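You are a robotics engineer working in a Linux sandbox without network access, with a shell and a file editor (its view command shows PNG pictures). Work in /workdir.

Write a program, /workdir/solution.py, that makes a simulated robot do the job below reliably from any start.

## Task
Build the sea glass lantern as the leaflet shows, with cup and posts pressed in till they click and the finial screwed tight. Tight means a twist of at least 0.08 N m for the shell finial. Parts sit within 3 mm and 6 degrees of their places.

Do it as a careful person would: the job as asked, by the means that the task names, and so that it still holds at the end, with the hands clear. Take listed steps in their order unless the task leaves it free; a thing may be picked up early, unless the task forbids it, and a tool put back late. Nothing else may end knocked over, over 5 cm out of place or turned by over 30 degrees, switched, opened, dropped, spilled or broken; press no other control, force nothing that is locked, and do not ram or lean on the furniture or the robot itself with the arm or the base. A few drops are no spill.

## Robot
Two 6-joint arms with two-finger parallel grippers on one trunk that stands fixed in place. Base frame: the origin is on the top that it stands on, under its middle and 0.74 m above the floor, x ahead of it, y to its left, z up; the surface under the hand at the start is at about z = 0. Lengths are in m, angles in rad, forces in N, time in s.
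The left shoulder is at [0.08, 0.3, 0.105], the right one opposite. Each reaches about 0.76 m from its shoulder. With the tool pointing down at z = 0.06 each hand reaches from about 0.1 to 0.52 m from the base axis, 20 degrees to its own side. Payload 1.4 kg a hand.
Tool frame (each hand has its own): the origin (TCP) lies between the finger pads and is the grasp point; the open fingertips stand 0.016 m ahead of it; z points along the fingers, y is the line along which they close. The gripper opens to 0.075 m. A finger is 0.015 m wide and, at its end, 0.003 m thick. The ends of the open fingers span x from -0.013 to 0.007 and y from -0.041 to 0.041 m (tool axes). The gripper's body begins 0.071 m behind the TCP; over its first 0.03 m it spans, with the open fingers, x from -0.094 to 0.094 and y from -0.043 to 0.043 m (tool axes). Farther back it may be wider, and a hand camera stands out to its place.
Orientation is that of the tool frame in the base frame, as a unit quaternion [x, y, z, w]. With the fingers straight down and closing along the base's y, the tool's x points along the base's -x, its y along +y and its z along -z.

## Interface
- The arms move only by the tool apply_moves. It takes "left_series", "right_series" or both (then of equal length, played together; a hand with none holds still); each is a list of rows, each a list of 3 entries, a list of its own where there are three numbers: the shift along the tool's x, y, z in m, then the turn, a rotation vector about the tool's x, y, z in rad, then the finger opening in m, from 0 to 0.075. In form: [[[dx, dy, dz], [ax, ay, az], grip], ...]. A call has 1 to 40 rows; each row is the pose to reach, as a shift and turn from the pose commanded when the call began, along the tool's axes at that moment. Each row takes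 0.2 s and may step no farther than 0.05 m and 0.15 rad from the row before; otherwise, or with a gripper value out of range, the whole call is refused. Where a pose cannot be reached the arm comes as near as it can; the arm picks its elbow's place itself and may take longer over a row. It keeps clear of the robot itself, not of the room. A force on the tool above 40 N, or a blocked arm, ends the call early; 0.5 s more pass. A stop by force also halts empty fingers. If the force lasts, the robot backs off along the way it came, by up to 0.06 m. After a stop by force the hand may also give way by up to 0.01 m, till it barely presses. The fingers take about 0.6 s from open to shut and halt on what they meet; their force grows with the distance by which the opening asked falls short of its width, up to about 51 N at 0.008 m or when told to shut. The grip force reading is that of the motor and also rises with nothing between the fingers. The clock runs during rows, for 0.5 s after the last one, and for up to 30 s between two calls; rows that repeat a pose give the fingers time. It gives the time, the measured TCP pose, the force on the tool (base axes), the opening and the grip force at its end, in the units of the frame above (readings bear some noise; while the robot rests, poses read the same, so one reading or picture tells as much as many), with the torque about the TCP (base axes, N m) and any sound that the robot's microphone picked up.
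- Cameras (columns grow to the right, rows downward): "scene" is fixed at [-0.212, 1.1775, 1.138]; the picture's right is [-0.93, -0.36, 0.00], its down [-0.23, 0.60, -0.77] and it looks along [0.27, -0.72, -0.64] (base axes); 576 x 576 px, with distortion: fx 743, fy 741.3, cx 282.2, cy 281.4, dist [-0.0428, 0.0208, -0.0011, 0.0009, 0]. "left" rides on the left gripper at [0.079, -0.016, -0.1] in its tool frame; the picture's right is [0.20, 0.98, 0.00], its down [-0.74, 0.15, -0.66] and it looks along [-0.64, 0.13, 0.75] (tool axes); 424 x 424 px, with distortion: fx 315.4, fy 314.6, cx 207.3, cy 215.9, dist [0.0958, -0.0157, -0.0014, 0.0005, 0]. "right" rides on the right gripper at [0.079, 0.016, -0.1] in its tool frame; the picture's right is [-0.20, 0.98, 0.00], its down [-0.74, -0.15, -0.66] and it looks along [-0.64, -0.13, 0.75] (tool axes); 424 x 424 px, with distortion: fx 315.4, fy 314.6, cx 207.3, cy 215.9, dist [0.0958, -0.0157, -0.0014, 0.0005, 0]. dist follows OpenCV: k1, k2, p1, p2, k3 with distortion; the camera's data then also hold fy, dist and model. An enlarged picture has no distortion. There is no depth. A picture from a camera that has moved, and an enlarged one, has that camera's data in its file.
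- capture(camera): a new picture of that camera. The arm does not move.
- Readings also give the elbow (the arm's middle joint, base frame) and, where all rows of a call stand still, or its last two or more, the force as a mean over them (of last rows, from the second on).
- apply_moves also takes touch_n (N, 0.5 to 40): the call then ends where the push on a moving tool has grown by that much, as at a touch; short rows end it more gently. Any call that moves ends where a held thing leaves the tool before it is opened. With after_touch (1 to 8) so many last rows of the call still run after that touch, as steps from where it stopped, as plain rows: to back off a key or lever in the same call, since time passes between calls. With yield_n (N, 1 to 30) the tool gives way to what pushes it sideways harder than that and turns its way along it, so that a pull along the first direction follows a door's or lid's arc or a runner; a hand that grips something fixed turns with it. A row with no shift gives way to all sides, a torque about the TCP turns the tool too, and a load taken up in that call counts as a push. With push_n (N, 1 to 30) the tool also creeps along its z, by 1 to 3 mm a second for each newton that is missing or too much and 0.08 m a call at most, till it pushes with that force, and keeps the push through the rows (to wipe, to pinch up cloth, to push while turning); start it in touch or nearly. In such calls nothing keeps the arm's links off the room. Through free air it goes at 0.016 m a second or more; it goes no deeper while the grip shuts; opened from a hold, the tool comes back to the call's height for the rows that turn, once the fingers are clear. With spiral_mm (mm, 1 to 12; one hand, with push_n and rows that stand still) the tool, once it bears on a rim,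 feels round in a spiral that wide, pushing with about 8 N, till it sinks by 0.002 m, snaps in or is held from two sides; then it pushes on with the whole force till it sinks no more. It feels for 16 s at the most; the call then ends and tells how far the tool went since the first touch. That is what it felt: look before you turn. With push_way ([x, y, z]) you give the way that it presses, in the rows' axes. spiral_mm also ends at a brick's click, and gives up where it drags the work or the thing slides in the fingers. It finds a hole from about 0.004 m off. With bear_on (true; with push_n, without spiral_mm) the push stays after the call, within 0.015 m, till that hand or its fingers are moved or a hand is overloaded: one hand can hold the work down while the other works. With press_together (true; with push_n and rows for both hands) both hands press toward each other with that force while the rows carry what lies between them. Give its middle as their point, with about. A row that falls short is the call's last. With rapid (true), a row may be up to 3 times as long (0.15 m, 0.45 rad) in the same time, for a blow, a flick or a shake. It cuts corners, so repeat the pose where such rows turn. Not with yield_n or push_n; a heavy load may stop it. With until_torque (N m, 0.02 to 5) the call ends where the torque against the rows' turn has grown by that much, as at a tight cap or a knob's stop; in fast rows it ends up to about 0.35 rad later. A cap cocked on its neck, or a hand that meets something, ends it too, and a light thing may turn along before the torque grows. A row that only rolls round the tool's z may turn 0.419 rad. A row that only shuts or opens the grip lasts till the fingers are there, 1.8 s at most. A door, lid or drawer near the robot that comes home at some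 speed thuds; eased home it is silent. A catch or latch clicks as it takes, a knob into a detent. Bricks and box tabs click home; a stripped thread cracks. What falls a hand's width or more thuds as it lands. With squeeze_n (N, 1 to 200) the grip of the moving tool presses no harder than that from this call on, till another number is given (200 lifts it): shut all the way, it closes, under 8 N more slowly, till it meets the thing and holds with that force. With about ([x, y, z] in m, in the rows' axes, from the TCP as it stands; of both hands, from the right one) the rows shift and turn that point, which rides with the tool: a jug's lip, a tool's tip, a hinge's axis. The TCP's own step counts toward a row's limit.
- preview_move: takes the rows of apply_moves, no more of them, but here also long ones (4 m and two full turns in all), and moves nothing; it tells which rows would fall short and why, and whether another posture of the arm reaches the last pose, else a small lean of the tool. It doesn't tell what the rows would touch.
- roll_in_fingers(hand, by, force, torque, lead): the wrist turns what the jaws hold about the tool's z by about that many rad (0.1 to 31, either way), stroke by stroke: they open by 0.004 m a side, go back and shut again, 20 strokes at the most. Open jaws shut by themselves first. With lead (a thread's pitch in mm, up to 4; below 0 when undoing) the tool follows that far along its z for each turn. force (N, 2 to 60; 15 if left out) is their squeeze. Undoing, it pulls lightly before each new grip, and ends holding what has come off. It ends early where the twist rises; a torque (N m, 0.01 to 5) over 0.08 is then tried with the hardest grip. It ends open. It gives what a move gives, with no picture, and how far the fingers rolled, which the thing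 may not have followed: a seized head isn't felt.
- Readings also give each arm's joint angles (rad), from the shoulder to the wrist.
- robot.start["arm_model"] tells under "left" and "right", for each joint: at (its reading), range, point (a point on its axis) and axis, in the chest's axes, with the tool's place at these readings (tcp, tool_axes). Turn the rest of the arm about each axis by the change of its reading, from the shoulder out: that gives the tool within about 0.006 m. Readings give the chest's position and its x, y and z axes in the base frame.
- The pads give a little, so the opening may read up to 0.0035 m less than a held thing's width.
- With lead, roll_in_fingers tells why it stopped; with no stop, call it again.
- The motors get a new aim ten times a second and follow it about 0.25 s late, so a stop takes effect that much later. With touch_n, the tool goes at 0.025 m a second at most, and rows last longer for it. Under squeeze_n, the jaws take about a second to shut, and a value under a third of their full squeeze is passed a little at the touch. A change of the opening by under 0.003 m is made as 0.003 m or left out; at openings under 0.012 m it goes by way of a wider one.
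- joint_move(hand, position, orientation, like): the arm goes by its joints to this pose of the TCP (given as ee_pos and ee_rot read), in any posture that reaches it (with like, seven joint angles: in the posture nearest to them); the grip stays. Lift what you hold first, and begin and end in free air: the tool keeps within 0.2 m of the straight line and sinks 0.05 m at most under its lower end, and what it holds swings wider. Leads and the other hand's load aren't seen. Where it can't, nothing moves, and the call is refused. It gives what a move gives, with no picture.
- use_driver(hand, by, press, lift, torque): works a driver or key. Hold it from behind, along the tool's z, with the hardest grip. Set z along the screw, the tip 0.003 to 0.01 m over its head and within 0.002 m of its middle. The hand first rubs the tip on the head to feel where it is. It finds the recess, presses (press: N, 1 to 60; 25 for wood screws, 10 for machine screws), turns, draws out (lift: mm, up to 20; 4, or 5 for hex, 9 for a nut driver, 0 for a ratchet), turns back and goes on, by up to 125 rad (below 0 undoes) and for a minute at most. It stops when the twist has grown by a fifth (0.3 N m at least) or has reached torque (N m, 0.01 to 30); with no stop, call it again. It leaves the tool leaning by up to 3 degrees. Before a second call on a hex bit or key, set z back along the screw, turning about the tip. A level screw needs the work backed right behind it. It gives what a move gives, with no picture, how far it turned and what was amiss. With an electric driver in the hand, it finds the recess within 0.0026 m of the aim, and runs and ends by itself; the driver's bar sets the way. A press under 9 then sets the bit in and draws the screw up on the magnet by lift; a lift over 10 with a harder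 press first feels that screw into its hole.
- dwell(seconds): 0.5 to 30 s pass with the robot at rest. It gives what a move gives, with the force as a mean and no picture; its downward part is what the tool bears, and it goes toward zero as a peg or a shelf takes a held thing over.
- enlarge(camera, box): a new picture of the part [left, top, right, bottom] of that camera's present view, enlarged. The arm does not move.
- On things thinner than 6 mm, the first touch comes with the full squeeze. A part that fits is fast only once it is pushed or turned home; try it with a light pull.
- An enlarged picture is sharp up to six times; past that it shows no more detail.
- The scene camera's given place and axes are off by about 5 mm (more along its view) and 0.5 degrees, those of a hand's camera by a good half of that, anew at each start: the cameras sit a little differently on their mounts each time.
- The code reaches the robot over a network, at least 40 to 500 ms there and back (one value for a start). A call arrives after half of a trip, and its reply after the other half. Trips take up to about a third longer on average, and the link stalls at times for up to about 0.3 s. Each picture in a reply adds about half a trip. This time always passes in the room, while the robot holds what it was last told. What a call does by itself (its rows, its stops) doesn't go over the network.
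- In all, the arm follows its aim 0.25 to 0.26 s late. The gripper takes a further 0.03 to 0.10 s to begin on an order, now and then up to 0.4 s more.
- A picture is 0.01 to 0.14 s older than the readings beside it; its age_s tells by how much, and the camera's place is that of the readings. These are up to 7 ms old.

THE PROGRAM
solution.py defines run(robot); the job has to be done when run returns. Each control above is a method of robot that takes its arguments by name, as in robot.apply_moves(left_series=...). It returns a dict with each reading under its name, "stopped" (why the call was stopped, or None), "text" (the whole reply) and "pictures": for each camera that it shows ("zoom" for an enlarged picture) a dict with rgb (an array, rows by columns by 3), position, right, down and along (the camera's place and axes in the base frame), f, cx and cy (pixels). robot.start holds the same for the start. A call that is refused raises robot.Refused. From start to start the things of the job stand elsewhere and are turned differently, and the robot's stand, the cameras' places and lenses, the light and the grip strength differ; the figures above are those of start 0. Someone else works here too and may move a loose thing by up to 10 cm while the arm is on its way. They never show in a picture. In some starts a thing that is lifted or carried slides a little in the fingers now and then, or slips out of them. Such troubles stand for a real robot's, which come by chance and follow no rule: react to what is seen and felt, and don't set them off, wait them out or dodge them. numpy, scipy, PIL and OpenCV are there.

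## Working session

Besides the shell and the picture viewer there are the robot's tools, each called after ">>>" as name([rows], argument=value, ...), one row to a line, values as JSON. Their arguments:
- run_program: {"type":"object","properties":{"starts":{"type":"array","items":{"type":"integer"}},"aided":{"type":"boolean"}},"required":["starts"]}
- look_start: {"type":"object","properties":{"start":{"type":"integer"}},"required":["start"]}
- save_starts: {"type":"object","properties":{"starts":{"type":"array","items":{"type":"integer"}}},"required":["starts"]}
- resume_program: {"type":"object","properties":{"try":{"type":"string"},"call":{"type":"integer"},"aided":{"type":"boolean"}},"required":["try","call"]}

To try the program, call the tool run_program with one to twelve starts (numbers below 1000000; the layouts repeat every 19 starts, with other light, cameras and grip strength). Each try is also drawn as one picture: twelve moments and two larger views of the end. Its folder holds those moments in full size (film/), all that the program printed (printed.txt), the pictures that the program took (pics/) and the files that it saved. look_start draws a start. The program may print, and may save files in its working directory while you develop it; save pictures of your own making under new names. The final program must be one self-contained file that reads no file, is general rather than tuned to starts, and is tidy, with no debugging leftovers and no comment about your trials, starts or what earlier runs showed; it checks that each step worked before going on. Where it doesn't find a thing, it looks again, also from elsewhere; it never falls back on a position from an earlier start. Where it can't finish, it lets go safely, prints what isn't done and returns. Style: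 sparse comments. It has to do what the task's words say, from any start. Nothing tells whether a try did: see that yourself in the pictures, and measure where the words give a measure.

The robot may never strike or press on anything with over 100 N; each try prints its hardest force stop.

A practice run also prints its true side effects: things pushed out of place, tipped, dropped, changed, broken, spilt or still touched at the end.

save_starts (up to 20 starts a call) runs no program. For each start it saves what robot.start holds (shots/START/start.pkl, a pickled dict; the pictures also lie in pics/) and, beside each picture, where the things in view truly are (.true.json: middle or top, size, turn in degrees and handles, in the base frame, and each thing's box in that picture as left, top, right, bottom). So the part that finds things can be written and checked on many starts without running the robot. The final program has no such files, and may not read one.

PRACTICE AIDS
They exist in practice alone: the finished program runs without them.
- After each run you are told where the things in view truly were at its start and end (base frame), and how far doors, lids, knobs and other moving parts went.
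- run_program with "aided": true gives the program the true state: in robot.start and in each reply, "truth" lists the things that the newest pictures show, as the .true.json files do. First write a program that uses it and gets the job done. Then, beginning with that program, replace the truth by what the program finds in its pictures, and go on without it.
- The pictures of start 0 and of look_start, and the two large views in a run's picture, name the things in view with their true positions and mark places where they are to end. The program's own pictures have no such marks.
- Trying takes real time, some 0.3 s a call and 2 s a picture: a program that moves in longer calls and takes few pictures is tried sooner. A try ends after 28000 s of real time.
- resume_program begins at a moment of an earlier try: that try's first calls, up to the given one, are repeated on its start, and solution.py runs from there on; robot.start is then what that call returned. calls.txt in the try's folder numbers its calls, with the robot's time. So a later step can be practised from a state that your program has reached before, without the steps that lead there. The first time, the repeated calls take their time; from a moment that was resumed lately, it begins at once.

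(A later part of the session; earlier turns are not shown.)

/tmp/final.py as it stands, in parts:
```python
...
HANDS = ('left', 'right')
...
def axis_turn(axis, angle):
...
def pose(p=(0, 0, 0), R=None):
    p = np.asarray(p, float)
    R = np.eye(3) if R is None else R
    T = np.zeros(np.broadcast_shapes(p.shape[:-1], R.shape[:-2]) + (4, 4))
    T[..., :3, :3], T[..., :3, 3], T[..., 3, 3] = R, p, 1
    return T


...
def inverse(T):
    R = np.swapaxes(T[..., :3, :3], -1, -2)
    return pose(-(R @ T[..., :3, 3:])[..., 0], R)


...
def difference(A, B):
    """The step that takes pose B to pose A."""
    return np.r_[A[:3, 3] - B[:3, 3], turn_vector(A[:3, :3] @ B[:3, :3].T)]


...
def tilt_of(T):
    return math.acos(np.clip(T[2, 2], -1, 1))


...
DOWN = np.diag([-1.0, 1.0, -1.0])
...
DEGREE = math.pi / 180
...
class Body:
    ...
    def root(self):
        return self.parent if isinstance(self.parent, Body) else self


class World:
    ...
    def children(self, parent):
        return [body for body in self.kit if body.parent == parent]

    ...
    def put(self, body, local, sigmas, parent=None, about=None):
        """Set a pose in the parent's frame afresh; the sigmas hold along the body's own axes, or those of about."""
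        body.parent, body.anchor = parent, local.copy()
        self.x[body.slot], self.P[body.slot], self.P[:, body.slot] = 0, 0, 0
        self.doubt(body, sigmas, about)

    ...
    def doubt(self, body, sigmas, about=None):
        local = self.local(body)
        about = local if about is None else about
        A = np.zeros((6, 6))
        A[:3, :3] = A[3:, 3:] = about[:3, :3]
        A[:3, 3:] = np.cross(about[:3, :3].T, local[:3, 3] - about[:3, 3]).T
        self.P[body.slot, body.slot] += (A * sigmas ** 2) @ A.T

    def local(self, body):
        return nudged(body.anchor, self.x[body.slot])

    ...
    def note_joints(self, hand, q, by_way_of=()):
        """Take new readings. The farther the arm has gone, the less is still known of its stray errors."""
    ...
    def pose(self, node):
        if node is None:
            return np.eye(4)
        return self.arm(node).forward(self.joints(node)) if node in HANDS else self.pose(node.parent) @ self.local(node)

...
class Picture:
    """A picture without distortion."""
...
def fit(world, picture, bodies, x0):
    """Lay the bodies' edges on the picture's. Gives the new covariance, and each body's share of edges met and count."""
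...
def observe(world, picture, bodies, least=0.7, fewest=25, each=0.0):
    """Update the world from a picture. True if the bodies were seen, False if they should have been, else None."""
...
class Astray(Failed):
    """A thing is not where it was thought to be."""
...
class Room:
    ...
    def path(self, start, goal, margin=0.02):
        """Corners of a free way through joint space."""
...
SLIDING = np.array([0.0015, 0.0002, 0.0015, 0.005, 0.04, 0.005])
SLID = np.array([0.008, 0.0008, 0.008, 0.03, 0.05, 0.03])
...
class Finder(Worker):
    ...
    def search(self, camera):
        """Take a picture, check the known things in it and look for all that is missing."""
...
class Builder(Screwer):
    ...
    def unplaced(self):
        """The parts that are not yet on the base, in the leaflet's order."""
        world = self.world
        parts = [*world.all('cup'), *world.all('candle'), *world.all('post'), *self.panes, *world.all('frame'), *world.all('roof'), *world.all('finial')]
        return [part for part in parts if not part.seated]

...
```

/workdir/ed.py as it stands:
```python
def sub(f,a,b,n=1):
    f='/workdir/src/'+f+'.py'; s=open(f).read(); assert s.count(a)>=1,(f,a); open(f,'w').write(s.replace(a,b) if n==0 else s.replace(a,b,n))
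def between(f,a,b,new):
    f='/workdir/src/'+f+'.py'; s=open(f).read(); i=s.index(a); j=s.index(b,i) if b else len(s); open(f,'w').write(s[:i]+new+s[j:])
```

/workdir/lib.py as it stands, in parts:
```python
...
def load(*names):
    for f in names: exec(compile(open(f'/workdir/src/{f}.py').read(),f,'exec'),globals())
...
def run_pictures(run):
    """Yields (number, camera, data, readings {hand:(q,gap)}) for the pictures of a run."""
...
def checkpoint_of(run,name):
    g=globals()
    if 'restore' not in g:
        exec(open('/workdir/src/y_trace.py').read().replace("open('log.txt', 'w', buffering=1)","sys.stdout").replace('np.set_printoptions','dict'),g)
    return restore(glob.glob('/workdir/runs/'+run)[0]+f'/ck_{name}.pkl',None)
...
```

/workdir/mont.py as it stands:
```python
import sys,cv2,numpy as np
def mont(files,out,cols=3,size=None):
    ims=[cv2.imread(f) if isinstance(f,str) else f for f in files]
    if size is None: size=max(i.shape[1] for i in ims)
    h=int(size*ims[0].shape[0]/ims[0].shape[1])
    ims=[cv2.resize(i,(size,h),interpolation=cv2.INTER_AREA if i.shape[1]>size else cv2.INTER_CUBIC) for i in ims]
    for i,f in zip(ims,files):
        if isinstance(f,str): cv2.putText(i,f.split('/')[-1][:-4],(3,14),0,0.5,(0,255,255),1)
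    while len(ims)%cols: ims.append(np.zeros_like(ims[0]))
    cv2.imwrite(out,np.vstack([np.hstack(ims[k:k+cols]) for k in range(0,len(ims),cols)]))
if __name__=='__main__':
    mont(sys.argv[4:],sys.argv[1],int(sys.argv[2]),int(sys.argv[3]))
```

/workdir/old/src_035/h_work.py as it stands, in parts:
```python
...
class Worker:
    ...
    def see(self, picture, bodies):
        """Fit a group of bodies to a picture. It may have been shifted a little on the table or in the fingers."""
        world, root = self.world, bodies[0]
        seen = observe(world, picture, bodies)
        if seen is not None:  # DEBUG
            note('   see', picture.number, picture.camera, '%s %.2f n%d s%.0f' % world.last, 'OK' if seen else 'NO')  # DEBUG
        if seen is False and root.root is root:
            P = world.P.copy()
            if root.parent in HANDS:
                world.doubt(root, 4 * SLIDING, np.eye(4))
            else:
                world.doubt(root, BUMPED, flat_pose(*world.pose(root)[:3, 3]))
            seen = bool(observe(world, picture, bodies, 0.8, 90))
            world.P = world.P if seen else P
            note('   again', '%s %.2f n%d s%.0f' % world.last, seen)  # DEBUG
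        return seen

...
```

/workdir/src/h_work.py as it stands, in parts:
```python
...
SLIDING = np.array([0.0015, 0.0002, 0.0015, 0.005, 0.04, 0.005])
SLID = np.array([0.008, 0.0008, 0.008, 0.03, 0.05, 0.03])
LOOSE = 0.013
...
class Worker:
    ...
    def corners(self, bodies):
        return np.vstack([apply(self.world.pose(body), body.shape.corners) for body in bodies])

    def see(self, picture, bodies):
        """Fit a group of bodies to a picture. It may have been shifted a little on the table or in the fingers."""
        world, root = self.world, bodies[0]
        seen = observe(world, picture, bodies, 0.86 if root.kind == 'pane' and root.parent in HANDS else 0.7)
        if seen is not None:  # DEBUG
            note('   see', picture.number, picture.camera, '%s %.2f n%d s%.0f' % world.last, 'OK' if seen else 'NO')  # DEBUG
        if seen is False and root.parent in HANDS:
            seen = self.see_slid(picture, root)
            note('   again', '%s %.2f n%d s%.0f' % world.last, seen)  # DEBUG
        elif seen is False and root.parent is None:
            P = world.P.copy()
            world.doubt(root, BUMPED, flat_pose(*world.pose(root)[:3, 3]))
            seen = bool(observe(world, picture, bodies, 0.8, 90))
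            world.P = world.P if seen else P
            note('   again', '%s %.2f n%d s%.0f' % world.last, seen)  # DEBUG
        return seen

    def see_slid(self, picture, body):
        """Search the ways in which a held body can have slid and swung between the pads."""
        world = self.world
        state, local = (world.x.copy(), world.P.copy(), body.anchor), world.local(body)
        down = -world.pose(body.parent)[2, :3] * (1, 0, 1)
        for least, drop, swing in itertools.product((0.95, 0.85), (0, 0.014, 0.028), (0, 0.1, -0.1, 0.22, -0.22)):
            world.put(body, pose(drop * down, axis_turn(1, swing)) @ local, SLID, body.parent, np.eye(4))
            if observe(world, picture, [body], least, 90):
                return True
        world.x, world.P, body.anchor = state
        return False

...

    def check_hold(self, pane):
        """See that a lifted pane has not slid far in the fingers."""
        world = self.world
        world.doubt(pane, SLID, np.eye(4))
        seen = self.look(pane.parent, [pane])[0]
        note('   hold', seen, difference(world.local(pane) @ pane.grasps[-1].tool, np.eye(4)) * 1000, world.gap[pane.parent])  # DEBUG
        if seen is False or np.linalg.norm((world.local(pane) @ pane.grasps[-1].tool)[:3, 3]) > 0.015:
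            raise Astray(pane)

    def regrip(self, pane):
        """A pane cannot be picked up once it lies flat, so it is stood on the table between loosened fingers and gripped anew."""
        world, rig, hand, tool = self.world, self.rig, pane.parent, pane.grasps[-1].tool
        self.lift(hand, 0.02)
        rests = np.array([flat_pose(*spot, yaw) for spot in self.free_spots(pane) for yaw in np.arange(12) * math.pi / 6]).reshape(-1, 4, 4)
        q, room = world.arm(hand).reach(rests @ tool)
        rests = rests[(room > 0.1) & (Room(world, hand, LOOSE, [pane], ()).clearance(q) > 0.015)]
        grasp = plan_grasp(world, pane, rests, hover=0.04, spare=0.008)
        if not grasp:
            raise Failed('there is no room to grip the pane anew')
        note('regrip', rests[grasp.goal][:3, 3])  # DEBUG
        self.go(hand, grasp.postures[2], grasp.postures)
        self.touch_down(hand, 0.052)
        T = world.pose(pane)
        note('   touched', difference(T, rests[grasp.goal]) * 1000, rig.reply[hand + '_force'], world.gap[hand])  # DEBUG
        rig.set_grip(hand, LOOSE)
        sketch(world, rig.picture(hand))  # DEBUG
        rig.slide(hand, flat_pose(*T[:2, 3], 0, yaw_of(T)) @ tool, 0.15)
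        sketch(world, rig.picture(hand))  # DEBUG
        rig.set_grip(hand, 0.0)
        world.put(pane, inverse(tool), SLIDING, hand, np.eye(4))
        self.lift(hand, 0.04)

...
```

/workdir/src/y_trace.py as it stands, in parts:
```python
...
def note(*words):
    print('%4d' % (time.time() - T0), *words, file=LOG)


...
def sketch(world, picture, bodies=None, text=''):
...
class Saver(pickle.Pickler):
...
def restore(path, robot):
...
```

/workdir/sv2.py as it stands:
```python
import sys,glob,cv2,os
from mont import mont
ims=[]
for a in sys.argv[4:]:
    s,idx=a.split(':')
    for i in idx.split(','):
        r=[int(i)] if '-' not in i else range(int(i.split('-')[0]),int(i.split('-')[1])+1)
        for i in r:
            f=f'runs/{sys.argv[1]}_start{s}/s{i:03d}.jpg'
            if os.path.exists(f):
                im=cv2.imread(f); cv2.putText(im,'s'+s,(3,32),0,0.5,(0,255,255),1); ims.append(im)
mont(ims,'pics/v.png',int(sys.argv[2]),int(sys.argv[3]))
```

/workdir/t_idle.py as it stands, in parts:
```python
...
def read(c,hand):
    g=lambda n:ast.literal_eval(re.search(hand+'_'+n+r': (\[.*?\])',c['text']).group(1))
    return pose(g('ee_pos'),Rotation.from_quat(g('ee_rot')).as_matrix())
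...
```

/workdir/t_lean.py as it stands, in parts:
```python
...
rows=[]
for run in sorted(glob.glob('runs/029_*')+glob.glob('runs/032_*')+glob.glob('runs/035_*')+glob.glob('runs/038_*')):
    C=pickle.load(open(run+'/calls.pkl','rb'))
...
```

View /workdir/pics/v.png

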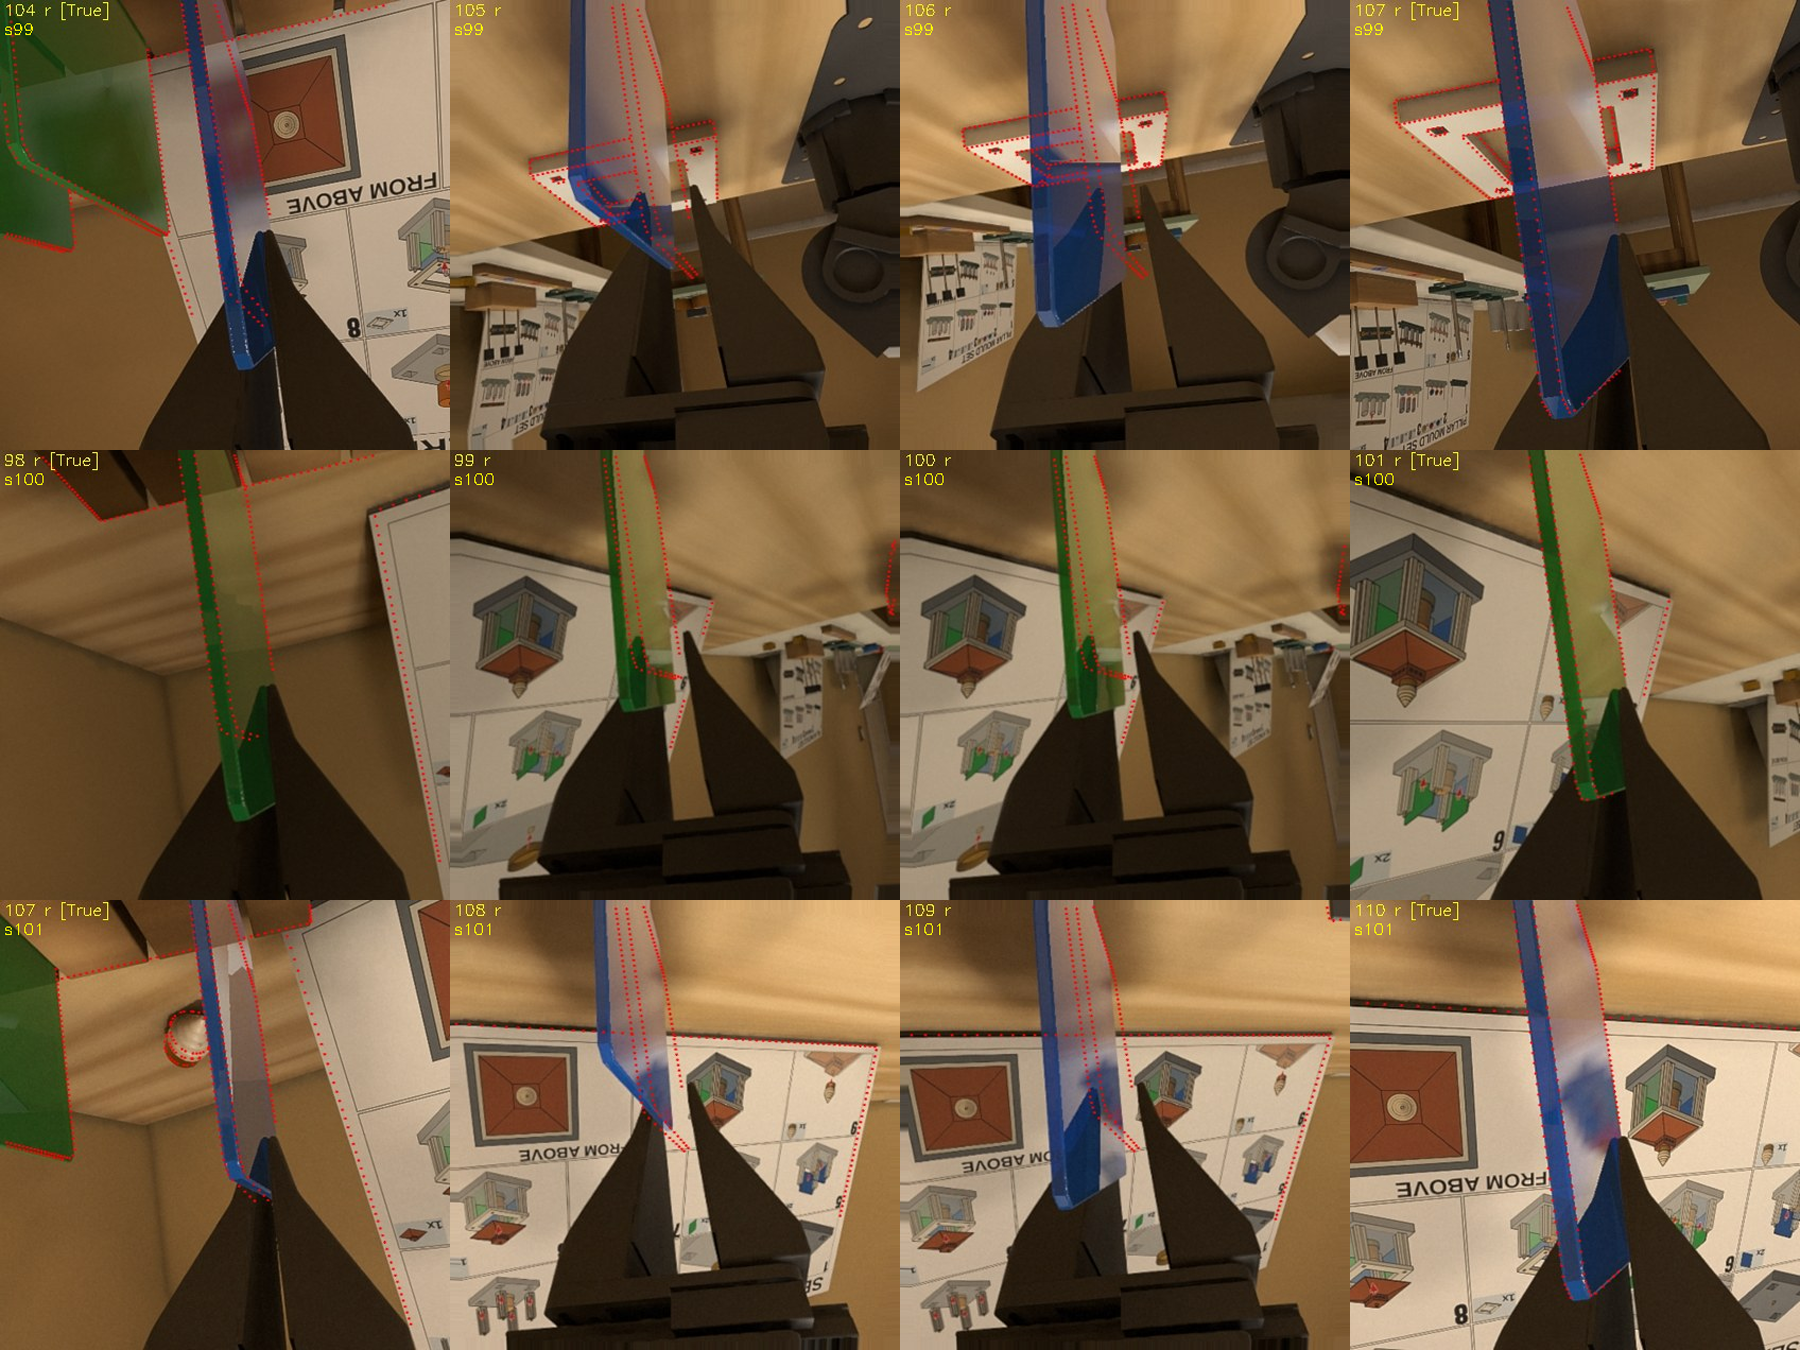

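```bash
cd /workdir; cat t_slide.py; cat t_share.py; ls runs/038_start99/pics | head -8; ls runs/038_start99/pics | wc -l
```

```text
import glob,re,sys,numpy as np
entry={'cup':7,'candle':13,'post':14,'pane':110,'frame':10,'roof':8}
n={}
for f in sorted(glob.glob('runs/0*/log.txt')):
    if int(f[5:8])<int(sys.argv[1]): continue
    L=open(f).read().split('\n'); kind=None
    for i,l in enumerate(L):
        m=re.search(r'take (\w+) ',l)
        if m: kind=m.group(1)
        if '   hover' in l and kind in entry:
            S=[]
            for k in L[i+1:i+30]:
                if 'aimed' in k or 'TROUBLE' in k: break
                m=re.search(r'sight (\w+) \[.*?\] \[(.*?)\]',k)
                if m: S.append((m.group(1),[float(x) for x in m.group(2).split()]))
            n[kind]=n.get(kind,0)+1
            if S:
                z0=S[0][1][2]-entry[kind]-18; z1=S[-1][1][2]-entry[kind]-4
                ang=max(np.abs(s[1][3:5]).max() for s in S); xy=max(np.abs(s[1][:2]).max() for s in S)
                if z0<-4 or z1<-4 or ang>70 or xy>9: print(f[5:-8],l[:5],kind,'z0 %.1f z1 %.1f ang %.0f xy %.1f'%(z0,z1,ang,xy))
print(n)
import glob,re,sys,numpy as np,collections
D=collections.defaultdict(list)
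for f in sorted(glob.glob('runs/0*/log.txt')):
    if int(f[5:8]) not in (29,32,34,35): continue
    L=open(f).read().split('\n')
    for i,l in enumerate(L):
        if ' sight ' in l:
            again='again' in L[i-1]
            m=re.search(r'see (\d+) (\w+) (\w+) ([\d.]+) n(\d+) s(\d+) (\w+)',L[i-1-again])
            if m and m.group(3)!='base':
                D[m.group(3),'scene' if m.group(2)=='scene' else 'hand'].append(float(m.group(4)))
                if again or (m.group(3)=='pane' and float(m.group(4))<0.86): print(f[5:-8],L[i-1-again].strip(),'|',L[i-1].strip() if again else '')
for k,v in sorted(D.items()): print(k,len(v),np.percentile(v,[1,5,10,25,50]).round(2))
000_left.json
000_left.png
000_right.json
000_right.png
000_scene.json
000_scene.png
007_scene.json
007_scene.png
352
```

```bash
cd /workdir && cat > t_holdset.py <<'EOF'
from lib import *
out=[]
for run in sorted(glob.glob('runs/038_*')):
    name=run[5:]; L=open(run+'/log.txt').read().split('\n'); want={}; ck=None; regr=False
    for i,l in enumerate(L):
        m=re.search(r'CHECKPOINT (left\d+)',l)
        if m: ck=m.group(1); regr=False
        if 'TROUBLE' in l: regr=True
        if '   hold ' in l:
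            k=i-1
            while ' see ' not in L[k]: k-=1
            if not regr: want[int(L[k].split()[2])]=(ck,l)
    for n,cam,d,state in run_pictures(name):
        if n in want:
            ck,l=want[n]; b=checkpoint_of(name,ck); w=b.world; pane=b.unplaced()[0]
            nxt=checkpoint_of(name,'left%d'%(int(ck[4:])-1)); g=nxt.world.kit[w.kit.index(pane)].grasps[0]
            for h,(q,gap) in state.items(): w.note_joints(h,q); w.gap[h]=gap
            w.put(pane,inverse(g.tool),np.array([0.0015, 0.0005, 0.0015, 0.012, 0.03, 0.012]),g.hand,np.eye(4)); pane.grasps=[g]
            d['rgb']=d['rgb'].copy()
            import io; f=io.BytesIO(); Saver(f).dump((b,0,0)); out.append((name,n,cam,d,f.getvalue(),w.kit.index(pane),l))
pickle.dump(out,open('/tmp/holdset.pkl','wb')); print(len(out))
EOF
sed -i 's/import io; f=io.BytesIO(); Saver(f)/import io,lib; f=io.BytesIO(); lib.Saver(f)/' t_holdset.py
OMP_NUM_THREADS=1 python3 t_holdset.py
cat > t_hold.py <<'EOF'
from lib import *
import lib,io
checkpoint_of('038_start99','survey')
def load_case(c):
    open('/tmp/case%d.pkl'%os.getpid(),'wb').write(c[4]); b=lib.restore('/tmp/case%d.pkl'%os.getpid(),None); return b,b.world,b.world.kit[c[5]],Picture(c[2],c[3])
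if __name__=='__main__':
  for c in pickle.load(open('/tmp/holdset.pkl','rb')):
    b,w,pane,pic=load_case(c); T=w.pose(pane.parent); tool=pane.grasps[0].tool
    res=[]
    for sig in (None,SLID):
        b,w,pane,pic=load_case(c)
        if sig is not None: w.doubt(pane,sig,np.eye(4))
        observe(w,pic,[pane],0.0)
        d=difference(w.local(pane)@tool,np.eye(4))*1000
        res.append('%.2f n%d s%.0f x%.0f z%.0f sw%.0f'%(*w.last[1:],d[0],d[2],d[4]))
    print(c[0][4:],c[1],'tilt %.0f h %.0f'%(tilt_of(tool@pose(R=DOWN))/DEGREE,tool[2,3]*1000),' | '.join(res))
EOF
OMP_NUM_THREADS=1 python3 t_hold.py
```

```text
44
start100 68 tilt 26 h 80 1.00 n157 s1 x1 z1 sw14 | 1.00 n157 s0 x1 z1 sw19
start100 77 tilt 31 h 80 1.00 n155 s0 x-0 z-0 sw6 | 1.00 n153 s0 x-0 z-1 sw5
start100 87 tilt 36 h 73 1.00 n152 s0 x0 z0 sw9 | 0.99 n151 s0 x0 z1 sw13
start100 98 tilt 46 h 80 1.00 n140 s2 x-2 z-1 sw-1 | 0.66 n154 s12 x-7 z-5 sw-123
start101 88 tilt 31 h 80 0.99 n154 s1 x-1 z-0 sw10 | 0.99 n154 s0 x-1 z-0 sw11
start101 107 tilt 46 h 80 0.89 n131 s14 x3 z3 sw40 | 0.88 n137 s7 x1 z11 sw-135
start101 123 tilt 26 h 80 1.00 n158 s1 x0 z1 sw0 | 1.00 n158 s0 x0 z1 sw3
start101 140 tilt 36 h 80 1.00 n148 s0 x0 z0 sw5 | 1.00 n148 s0 x0 z0 sw6
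start102 124 tilt 36 h 80 1.00 n140 s1 x1 z1 sw5 | 1.00 n138 s0 x1 z1 sw8
start102 133 tilt 41 h 80 1.00 n136 s1 x-1 z-1 sw8 | 1.00 n137 s0 x-1 z-0 sw11
start102 144 tilt 31 h 80 1.00 n144 s0 x-0 z-0 sw3 | 1.00 n143 s0 x-0 z-0 sw4
start102 155 tilt 36 h 80 0.99 n139 s1 x-0 z-1 sw12 | 0.99 n139 s0 x0 z-2 sw9
start103 71 tilt 31 h 80 1.00 n148 s0 x-0 z-0 sw-1 | 1.00 n148 s0 x-1 z-0 sw-1
start103 82 tilt 41 h 80 1.00 n138 s0 x0 z-0 sw4 | 1.00 n138 s0 x0 z-1 sw4
start103 92 tilt 31 h 80 1.00 n146 s0 x-0 z-0 sw5 | 0.96 n137 s5 x2 z3 sw118
start103 102 tilt 41 h 80 1.00 n139 s0 x-0 z-0 sw4 | 0.60 n151 s9 x-1 z-3 sw-111
start105 92 tilt 31 h 80 1.00 n154 s0 x-1 z-0 sw-5 | 1.00 n153 s0 x-1 z-0 sw-4
start105 102 tilt 46 h 80 1.00 n135 s1 x1 z1 sw2 | 1.00 n136 s0 x1 z2 sw7
start105 112 tilt 36 h 80 1.00 n146 s1 x1 z1 sw-5 | 1.00 n147 s0 x1 z1 sw-2
start105 123 tilt 46 h 80 1.00 n137 s1 x-1 z-0 sw-3 | 1.00 n138 s0 x-2 z1 sw2
start106 80 tilt 36 h 80 1.00 n141 s1 x-1 z-1 sw4 | 1.00 n141 s0 x-0 z-2 sw-0
start106 89 tilt 51 h 87 1.00 n122 s0 x-1 z-0 sw-1 | 1.00 n121 s0 x-1 z-0 sw-1
start106 101 tilt 36 h 80 1.00 n141 s0 x0 z1 sw-5 | 1.00 n141 s0 x0 z1 sw-2
start106 112 tilt 46 h 80 1.00 n135 s0 x-0 z0 sw1 | 0.63 n147 s10 x-4 z-1 sw-130
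start107 86 tilt 26 h 80 1.00 n158 s4 x-2 z-2 sw-2 | 1.00 n157 s0 x-2 z-2 sw-7
start107 95 tilt 36 h 80 1.00 n143 s0 x0 z-1 sw1 | 1.00 n143 s0 x0 z-1 sw-1
start107 105 tilt 31 h 80 1.00 n147 s0 x1 z-0 sw-1 | 1.00 n146 s0 x1 z-0 sw-1
start107 123 tilt 41 h 80 1.00 n140 s0 x-0 z-0 sw4 | 1.00 n140 s0 x0 z-1 sw3
start108 103 tilt 26 h 80 1.00 n159 s1 x-1 z-1 sw6 | 1.00 n160 s0 x-0 z-3 sw-1
start108 113 tilt 36 h 80 1.00 n147 s1 x1 z0 sw-0 | 0.70 n178 s16 x-6 z-5 sw-174
start108 123 tilt 31 h 80 0.99 n154 s1 x-0 z-1 sw13 | 1.00 n154 s0 x-0 z-1 sw11
start108 133 tilt 41 h 80 1.00 n148 s1 x-1 z-1 sw2 | 1.00 n147 s0 x-1 z0 sw5
start97 87 tilt 36 h 80 1.00 n150 s1 x-1 z-1 sw1 | 1.00 n149 s0 x-1 z-2 sw-5
start97 96 tilt 41 h 80 1.00 n146 s1 x-1 z-1 sw4 | 1.00 n147 s0 x-1 z-2 sw-2
start97 105 tilt 36 h 80 0.99 n150 s0 x-0 z-1 sw6 | 0.99 n149 s0 x0 z-1 sw2
start97 114 tilt 36 h 73 1.00 n152 s1 x-1 z-1 sw7 | 1.00 n151 s0 x-1 z-1 sw5
start98 87 tilt 31 h 80 1.00 n148 s2 x-1 z-1 sw12 | 1.00 n148 s0 x-1 z-2 sw10
start98 96 tilt 31 h 80 1.00 n149 s1 x-1 z-1 sw0 | 1.00 n149 s0 x-1 z-1 sw-1
start98 106 tilt 31 h 80 1.00 n149 s1 x-0 z-1 sw6 | 1.00 n149 s0 x-0 z-1 sw5
start98 117 tilt 36 h 80 1.00 n143 s0 x0 z1 sw5 | 1.00 n144 s0 x0 z1 sw9
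start99 94 tilt 36 h 73 1.00 n148 s2 x2 z0 sw15 | 1.00 n147 s0 x3 z-1 sw8
start99 104 tilt 46 h 80 1.00 n136 s2 x-2 z-0 sw-11 | 0.86 n148 s19 x-2 z3 sw-235
start99 117 tilt 26 h 80 1.00 n154 s2 x2 z1 sw2 | 1.00 n154 s0 x2 z2 sw10
start99 127 tilt 31 h 80 0.99 n151 s0 x1 z0 sw7 | 0.99 n150 s0 x0 z1 sw12
```

```bash
cd /workdir && cat src/x_slid.py; head -8 runs/037_start88/log.txt; ls runs/037_start88/pics | head -8; cat > t_hold2.py <<'EOF'
from t_hold import *
import json
cases=pickle.load(open('/tmp/holdset.pkl','rb'))
def search(w,pane,pic,sig,drops,swings):
    local=w.local(pane); down=-w.pose(pane.parent)[2,:3]*(1,0,1); st=(w.x.copy(),w.P.copy()); res=[]; t=time.time()
    for drop,swing in itertools.product(drops,swings):
        w.x,w.P=st[0].copy(),st[1].copy()
        w.put(pane,pose(drop*down,axis_turn(1,swing))@local,sig,pane.parent,np.eye(4))
        observe(w,pic,[pane],0.0); d=difference(w.local(pane)@pane.grasps[-1].tool,np.eye(4))*1000
        res.append((round(w.last[1],2),int(w.last[2]),int(w.last[3]),drop,swing,d.round(0).tolist()))
    w.x,w.P=st; w.put(pane,local,sig,pane.parent,np.eye(4))
    print('  %.1fs'%(time.time()-t))
    for r in sorted(res,reverse=True)[:5]: print('   ',r)
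def slid88():
    b=checkpoint_of('037_start88','trouble471'); w=b.world; pane=w.children('right')[0]
    w.put(pane,inverse(pane.grasps[-1].tool),SLIDING,'right',np.eye(4))
    f=[f for f in sorted(glob.glob('runs/037_start88/pics/*.json')) if 'true' not in f and 'zoom' in f or 'right' in f]
    f=[x for x in f if int(os.path.basename(x)[:3])>457][0]; print(f)
    d=json.load(open(f)); d['rgb']=cv2.imread(f[:-4]+'png')[...,::-1].copy()
    return b,w,pane,Picture('right',d)
if __name__=='__main__':
  for get in (lambda: load_case([c for c in cases if c[0].endswith('101') and c[1]==107][0]), slid88):
    for sig in (SLID,np.array([0.004,0.0006,0.004,0.02,0.04,0.02])):
        b,w,pane,pic=get()
        search(w,pane,pic,sig,(0,0.008,0.016,0.024,0.032),(0,0.1,-0.1,0.2,-0.2))
EOF
OMP_NUM_THREADS=1 python3 t_hold2.py
```

```text
def run(robot):
    robot = Counted(robot)
    b = restore('/workdir/runs/035_start88/ck_trouble470.pkl', robot)
    C = pickle.load(open('/workdir/runs/035_start88/calls.pkl', 'rb'))[:284]
    w, rig = b.world, b.rig
    rig.reply = robot.start
    for hand in HANDS:
        rig.aim[hand] = [c for c in C if c['hand'] == hand][-1]['aim']
        w.note_joints(hand, joint_reading(robot.start, hand))
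    pane = w.children('right')[0]
    w.put(pane, inverse(pane.grasps[-1].tool), SLIDING, 'right', np.eye(4))
    try:
        for _ in range(2):
            b.persist(b.next_step)
    except Exception:
        note(__import__('traceback').format_exc())
    save_calls()
   3    see 0 right pane 0.49 n126 s36 NO
   3    again pane 1.00 n108 s4 True
   3    hold True [  14.94    0.09   26.36   -0.03 -109.76    2.41] 0.0018
   3 TROUBLE the pane was not where it should be
   3 CHECKPOINT trouble471 call 471
   3 RECOVER pane right [ 0.44 -0.34  0.02]
   6 regrip [0.18 0.02 0.  ]
  24    touched [ -4.36  -3.83   0.79 -17.22   8.78   7.99] [-0.3, -2.3, -1.5] 0.0018
508_zoom.json
508_zoom.png
520_right.json
520_right.png
522_right.json
522_right.png
525_zoom.json
525_zoom.png
  1.7s
    (np.float64(1.0), 124, 5, 0.008, 0.1, [7.0, 0.0, 15.0, -9.0, 1.0, 9.0])
    (np.float64(0.9), 138, 2, 0.008, -0.1, [2.0, 0.0, 11.0, 4.0, -144.0, -15.0])
    (np.float64(0.9), 137, 7, 0.008, 0, [1.0, 0.0, 13.0, 2.0, -124.0, -15.0])
    (np.float64(0.9), 127, 10, 0.032, 0, [7.0, -1.0, 14.0, 20.0, -36.0, 27.0])
    (np.float64(0.89), 139, 2, 0.008, -0.2, [2.0, 1.0, 10.0, 5.0, -151.0, -15.0])
  1.4s
    (np.float64(1.0), 127, 6, 0.024, 0, [8.0, 0.0, 14.0, -7.0, -11.0, 9.0])
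    (np.float64(1.0), 127, 6, 0.008, -0.1, [8.0, 1.0, 12.0, -5.0, -30.0, 9.0])
    (np.float64(1.0), 127, 5, 0.016, -0.1, [8.0, 1.0, 12.0, -5.0, -25.0, 9.0])
    (np.float64(1.0), 127, 1, 0.016, 0, [8.0, 0.0, 13.0, -7.0, -13.0, 9.0])
    (np.float64(1.0), 126, 19, 0.008, -0.2, [8.0, 1.0, 11.0, -4.0, -40.0, 8.0])
runs/037_start88/pics/508_zoom.json
  1.6s
    (np.float64(1.0), 113, 9, 0.008, -0.2, [15.0, 0.0, 26.0, 1.0, -123.0, 2.0])
    (np.float64(1.0), 113, 5, 0.016, -0.2, [15.0, 0.0, 26.0, 0.0, -123.0, 2.0])
    (np.float64(1.0), 112, 3, 0.024, -0.2, [15.0, 0.0, 26.0, 0.0, -123.0, 2.0])
    (np.float64(1.0), 110, 2, 0.032, -0.2, [15.0, -0.0, 27.0, -0.0, -123.0, 2.0])
    (np.float64(1.0), 107, 11, 0.024, 0.1, [16.0, 0.0, 26.0, -3.0, -66.0, 9.0])
runs/037_start88/pics/508_zoom.json
  1.5s
    (np.float64(1.0), 121, 13, 0.016, -0.2, [15.0, 0.0, 24.0, 2.0, -132.0, 0.0])
    (np.float64(1.0), 116, 11, 0.016, -0.1, [15.0, 0.0, 25.0, 2.0, -116.0, 1.0])
    (np.float64(1.0), 115, 5, 0.024, -0.2, [15.0, 0.0, 25.0, 1.0, -130.0, 2.0])
    (np.float64(1.0), 112, 5, 0.032, -0.2, [15.0, 0.0, 26.0, 0.0, -128.0, 2.0])
    (np.float64(1.0), 112, 2, 0.024, -0.1, [15.0, 0.0, 26.0, 1.0, -112.0, 3.0])
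```

```bash
cd /workdir && awk '$1>=484 && $1<=571' runs/038_start101/log.txt | grep -E "see|again|sight" | cut -c1-120; echo; awk '$1>=726 && $1<=756' runs/038_start99/log.txt | grep -E "see|again|sight" | cut -c1-120; python3 sv2.py 038 4 450 101:89-93,95,96 99:108-112
```

```text
 484    see 88 right pane 1.00 n155 s0 OK
 498    see 89 right base 0.97 n259 s4 OK
 498    see 89 right pane 0.98 n126 s0 OK
 498    sight right [True, True] [ -1.03  -3.16 140.15 -15.12   1.7   -8.73] +-1.57
 505    see 90 right base 0.98 n234 s3 OK
 505    see 90 right pane 1.00 n163 s0 OK
 505    sight right [True, True] [ -1.01  -1.74 140.13 -10.38   3.45  -4.45] +-0.95
 506    see 91 left base 0.98 n983 s15 OK
 506    see 91 left pane 0.77 n145 s5 NO
 507    again pane 0.97 n148 s7 True
 507    sight left [True, True] [  5.54  -2.91 137.22  -3.73 -48.22 -31.45] +-1.71
 514    see 92 right base 0.78 n277 s2 OK
 514    see 92 right pane 1.00 n162 s23 OK
 514    sight right [True, True] [ -7.02  -1.1  113.31 -10.63  59.7   34.27] +-0.35
 515    see 93 left base 0.97 n994 s4 OK
 515    see 93 left pane 0.81 n150 s2 NO
 517    again pane 0.86 n153 s7 True
 517    sight left [True, True] [ -3.71  -1.35 110.85 -15.27  35.21  21.6 ] +-1.37
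 550    see 94 right pane 0.99 n155 s2 OK
 554    see 95 right base 0.95 n241 s0 OK
 554    see 95 right pane 0.98 n125 s0 OK
 554    sight right [True, True] [ -1.48  -1.75 140.21 -12.48   4.6    1.32] +-1.56
 555    see 96 left base 0.98 n976 s1 OK
 555    see 96 left pane 0.74 n160 s4 NO
 557    again pane 0.92 n161 s4 True
 557    sight left [True, True] [  3.63  -2.58 138.26   6.73 -33.35 -20.51] +-1.80
 568    see 97 right base 0.90 n267 s4 OK
 568    see 97 right pane 0.99 n160 s16 OK
 568    sight right [True, True] [ -1.24  -2.17 141.76   9.14   7.54   4.73] +-0.26
 569    see 98 scene base 0.99 n1158 s3 OK
 569    see 98 scene pane 1.00 n127 s5 OK
 569    sight scene [True, True] [ -1.4   -2.28 141.8   11.09   4.69   7.01] +-0.24
 571    see 99 left base 0.96 n669 s10 OK
 571    see 99 left pane 0.98 n124 s3 OK
 571    sight left [True, True] [ -1.5   -2.28 141.98  11.6    5.5    5.36] +-0.20

 726    see 107 right pane 0.90 n145 s12 OK
 733    see 108 right pane 0.93 n131 s0 OK
 733    sight right [None, True] [ -0.89  -2.48 140.62  -5.48   2.7   -7.06] +-1.42
 740    see 109 right pane 0.84 n122 s1 NO
 740    again pane 0.97 n112 s3 True
 740    sight right [None, True] [ -0.58  -5.31 128.55  -8.04   3.41 -13.49] +-2.32
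 742    see 110 left base 0.98 n639 s3 OK
 742    see 110 left pane 0.70 n130 s26 NO
 742    again pane 1.00 n114 s5 True
 742    sight left [True, True] [  1.16 -17.94 136.75  -1.    13.7  -35.42] +-3.13
 750    see 111 right base 0.96 n57 s0 OK
 750    see 111 right pane 1.00 n103 s4 OK
 750    sight right [True, True] [ -2.53   1.01 113.36 -18.71  -8.74  -6.2 ] +-0.75
 752    see 112 left base 0.98 n703 s2 OK
 752    see 112 left pane 1.00 n149 s2 OK
 752    sight left [True, True] [ -2.35   0.49 112.97 -19.73  -9.79  -5.63] +-0.28
```

View /workdir/pics/v.png

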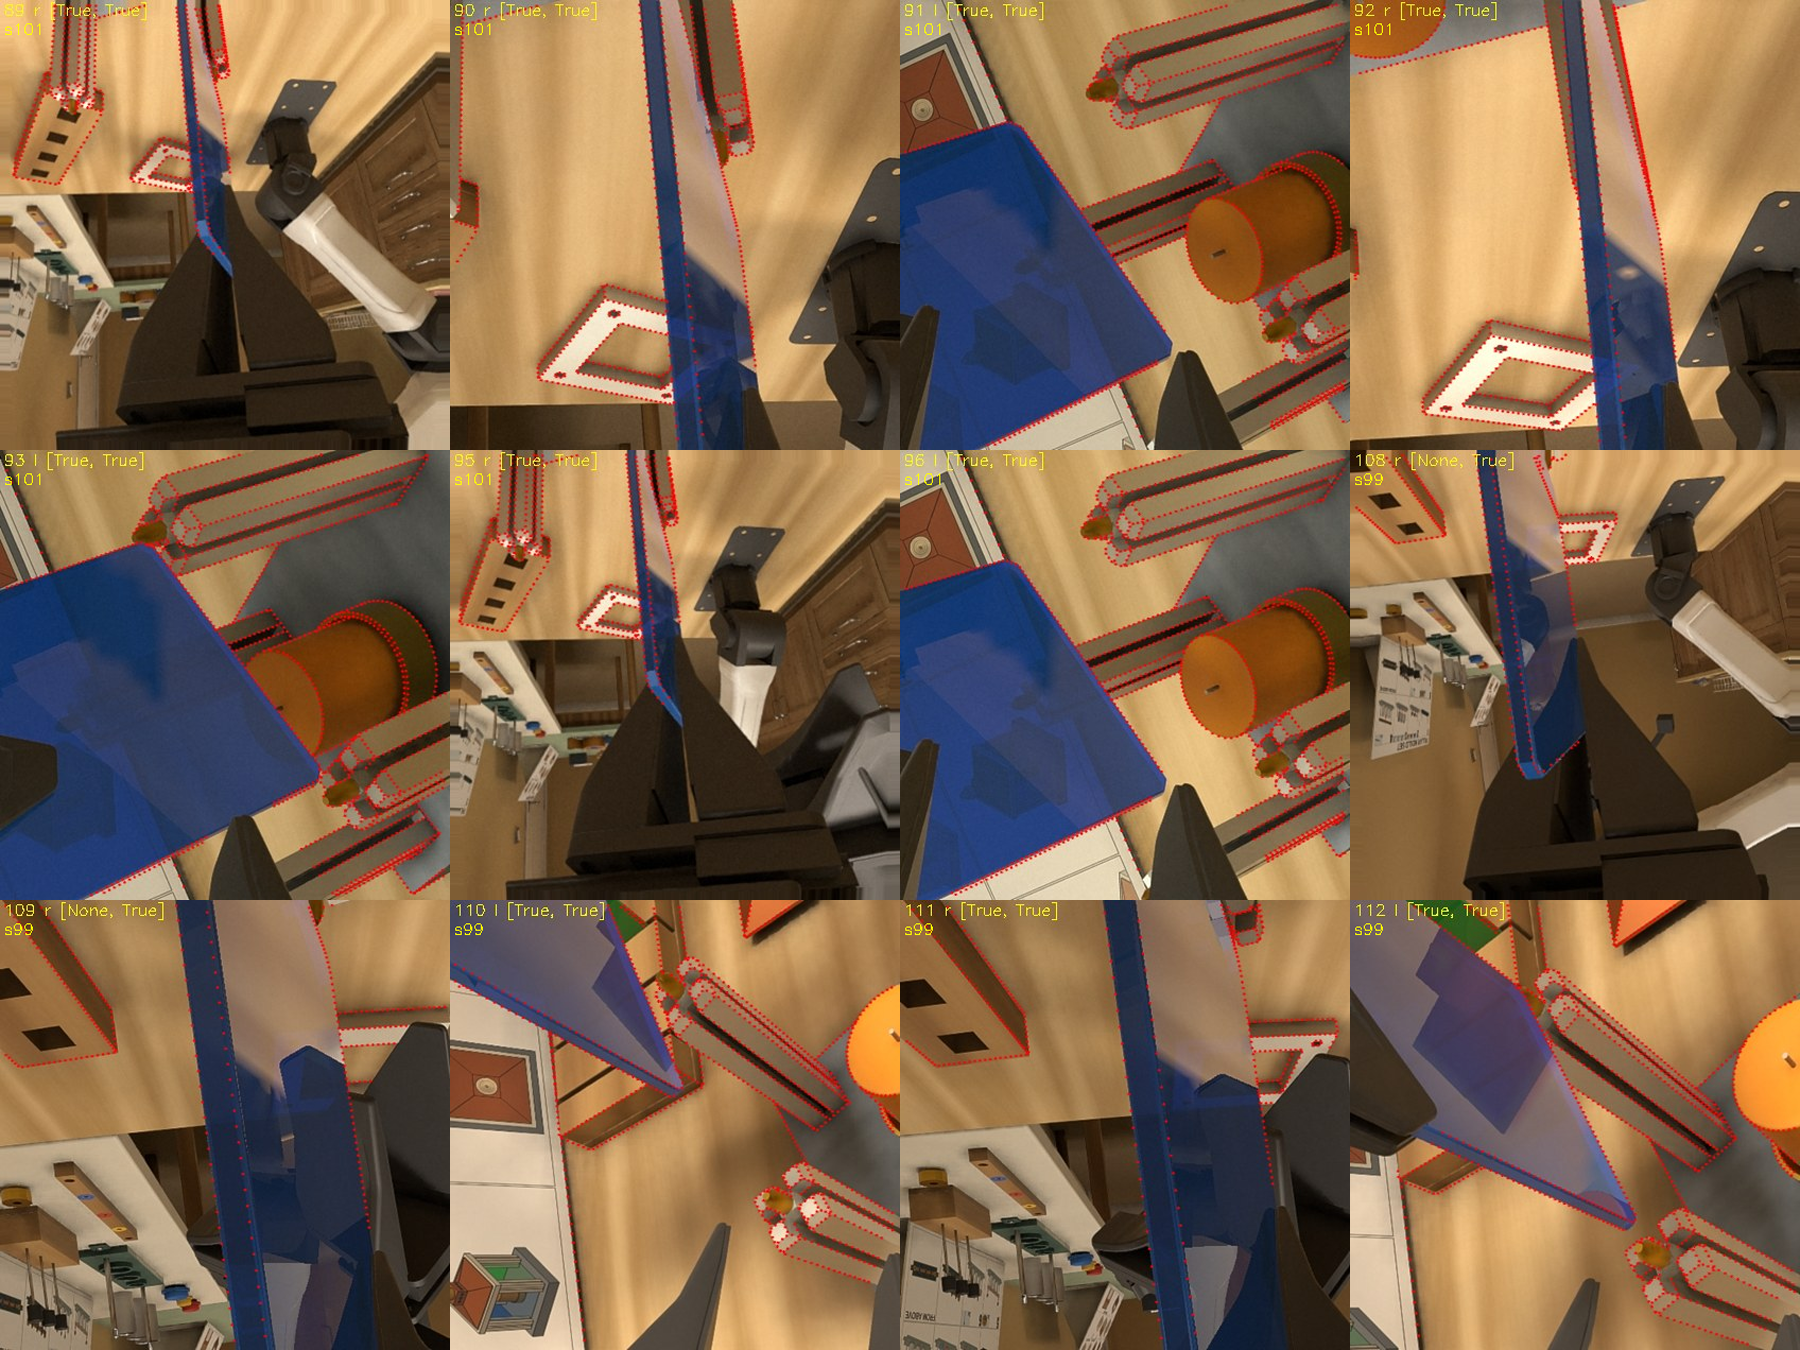

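```bash
cd /workdir && python3 - <<'EOF'
from ed import *
sub('h_work', "SLID = np.array([0.008, 0.0008, 0.008, 0.03, 0.05, 0.03])", "SLID = np.array([0.004, 0.0006, 0.004, 0.02, 0.04, 0.02])")
sub('h_work', "seen = observe(world, picture, bodies, 0.86 if root.kind == 'pane' and root.parent in HANDS else 0.7)", "seen = observe(world, picture, bodies)")
sub('h_work', "            seen = self.see_slid(picture, root)\n", "            seen = self.see_slid(picture, root, 0.95) or self.see_slid(picture, root, 0.85)\n")
sub('h_work', "def see_slid(self, picture, body):", "def see_slid(self, picture, body, least):")
sub('h_work', "for least, drop, swing in itertools.product((0.95, 0.85), (0, 0.014, 0.028), (0, 0.1, -0.1, 0.22, -0.22)):",
    "for swing, drop in itertools.product((0, 0.1, -0.1, 0.2, -0.2), (0, 0.008, -0.008, 0.016, 0.024, 0.032)):")
between('h_work', "    def check_hold(self, pane):", "    def regrip(self, pane):", '''    def check_hold(self, pane):
        """See that a pane has not slid far in the fingers. Little but its corners shows that, so nearly all of its edges have to fit."""
        world = self.world
        world.doubt(pane, SLIDING, np.eye(4))
        picture = self.rig.picture(pane.parent, self.corners([pane]), 0.02)
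        seen = observe(world, picture, [pane], 0.96) or self.see_slid(picture, pane, 0.97) or self.see(picture, [pane])
        note('   hold', picture.number, seen, '%s %.2f n%d s%.0f' % world.last, difference(world.local(pane) @ pane.grasps[-1].tool, np.eye(4)) * 1000, world.gap[pane.parent])  # DEBUG
        sketch(world, picture, text=str(seen))  # DEBUG
        if seen is False or np.linalg.norm((world.local(pane) @ pane.grasps[-1].tool)[:3, 3]) > 0.015:
            raise Astray(pane)

''')
EOF
cat ed.py; sed -n '/def check_hold/,/def regrip/p' src/h_work.py
```

```text
def sub(f,a,b,n=1):
    f='/workdir/src/'+f+'.py'; s=open(f).read(); assert s.count(a)>=1,(f,a); open(f,'w').write(s.replace(a,b) if n==0 else s.replace(a,b,n))
def between(f,a,b,new):
    f='/workdir/src/'+f+'.py'; s=open(f).read(); i=s.index(a); j=s.index(b,i) if b else len(s); open(f,'w').write(s[:i]+new+s[j:])
    def check_hold(self, pane):
        """See that a pane has not slid far in the fingers. Little but its corners shows that, so nearly all of its edges have to fit."""
        world = self.world
        world.doubt(pane, SLIDING, np.eye(4))
        picture = self.rig.picture(pane.parent, self.corners([pane]), 0.02)
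        seen = observe(world, picture, [pane], 0.96) or self.see_slid(picture, pane, 0.97) or self.see(picture, [pane])
        note('   hold', picture.number, seen, '%s %.2f n%d s%.0f' % world.last, difference(world.local(pane) @ pane.grasps[-1].tool, np.eye(4)) * 1000, world.gap[pane.parent])  # DEBUG
        sketch(world, picture, text=str(seen))  # DEBUG
        if seen is False or np.linalg.norm((world.local(pane) @ pane.grasps[-1].tool)[:3, 3]) > 0.015:
            raise Astray(pane)

    def regrip(self, pane):
```

```bash
cd /workdir && cat > t_hovset.py <<'EOF'
from lib import *
import lib,io
out=[]
for run in sorted(glob.glob('runs/03[258]_*')+glob.glob('runs/029_*')):
    name=run[5:]; L=open(run+'/log.txt').read().split('\n'); want={}; ck=None; regr=False; kind=None; arm=False
    for i,l in enumerate(L):
        m=re.search(r'CHECKPOINT (left\d+)',l)
        if m: ck=m.group(1); regr=False
        m=re.search(r'take (\w+) ',l)
        if m: kind=m.group(1)
        if 'TROUBLE' in l: regr=True
        if '   hover' in l and kind=='pane' and not regr: arm=True
        m=re.search(r' see (\d+) ',l)
        if arm and m:
            arm=False; later=[x for x in L[i:i+25] if ' sight ' in x]; want[int(m.group(1))]=(ck,later[0])
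    try:
      for n,cam,d,state in run_pictures(name):
        if n in want:
            ck,l=want[n]; b=checkpoint_of(name,ck); w=b.world; pane=b.unplaced()[0]
            nx='left%d'%(int(ck[4:])-1)
            nxt=checkpoint_of(name,nx if os.path.exists(f'{run}/ck_{nx}.pkl') else 'end'); g=nxt.world.kit[w.kit.index(pane)].grasps[0]
            for h,(q,gap) in state.items(): w.note_joints(h,q); w.gap[h]=gap
            w.put(pane,inverse(g.tool),np.array([0.0012, 0.0005, 0.0012, 0.012, 0.03, 0.012]),g.hand,np.eye(4)); pane.grasps=[g]
            f=io.BytesIO(); lib.Saver(f).dump((b,0,0)); out.append((name,n,cam,d,f.getvalue(),w.kit.index(pane),l))
    except Exception as e: print(name,repr(e))
pickle.dump(out,open('/tmp/hovset.pkl','wb')); print(len(out))
EOF
cat > t_hold3.py <<'EOF'
from t_hold import *
import lib
lib.note=lambda *a:None; lib.sketch=lambda *a,**k:None
for f in sys.argv[1:]:
  n=0
  for c in pickle.load(open(f,'rb')):
    b,w,pane,pic=load_case(c); tool=pane.grasps[0].tool; w.doubt(pane,SLIDING,np.eye(4)); n+=1
    if observe(w,pic,[pane],0.96):
        d=difference(w.local(pane)@tool,np.eye(4))*1000
        if np.linalg.norm(d[:3])>4 or abs(d[4])>40: print(c[0],c[1],'null ok %.2f'%w.last[1],d.round(0))
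        continue
    first=w.last[1]; t=time.time()
    how='slid' if b.see_slid(pic,pane,0.97) else 'see %s'%b.see(pic,[pane])
    print(c[0],c[1],'null %.2f'%first,how,'%.2f n%d'%w.last[1:3],(difference(w.local(pane)@tool,np.eye(4))*1000).round(0),'%.1fs'%(time.time()-t),c[6][8:90])
  print(f,n)
EOF
OMP_NUM_THREADS=1 python3 t_hovset.py; OMP_NUM_THREADS=1 python3 t_hold3.py /tmp/holdset.pkl /tmp/hovset.pkl
```

```text
185
038_start101 107 null 0.91 slid 1.00 n127 [  8.   0.  13.  -7. -13.   9.] 0.3s hold True [   1.78    0.48   10.83    4.09 -141.13  -14.71] 0.0022
/tmp/holdset.pkl 44
029_start59 76 null 0.86 slid 0.98 n112 [  5.   0.  10.   2. -22.  -2.] 0.1s sight right [True, True] [  0.11  -0.31 120.82  -3.88   0.67   3.95] +-1.57
029_start59 83 null ok 0.97 [  4.   0.   4.   0. -75.  -4.]Traceback (most recent call last):
  File "/workdir/t_hold3.py", line 13, in <module>
    how='slid' if b.see_slid(pic,pane,0.97) else 'see %s'%b.see(pic,[pane])
                                                          ~~~~~^^^^^^^^^^^^
  File "h_work", line 30, in see
    def of(w,kind): return [b for b in w.things() if b.kind==kind]
                               ^^^^^^^^^^^^^^
AttributeError: 'Picture' object has no attribute 'number'
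```

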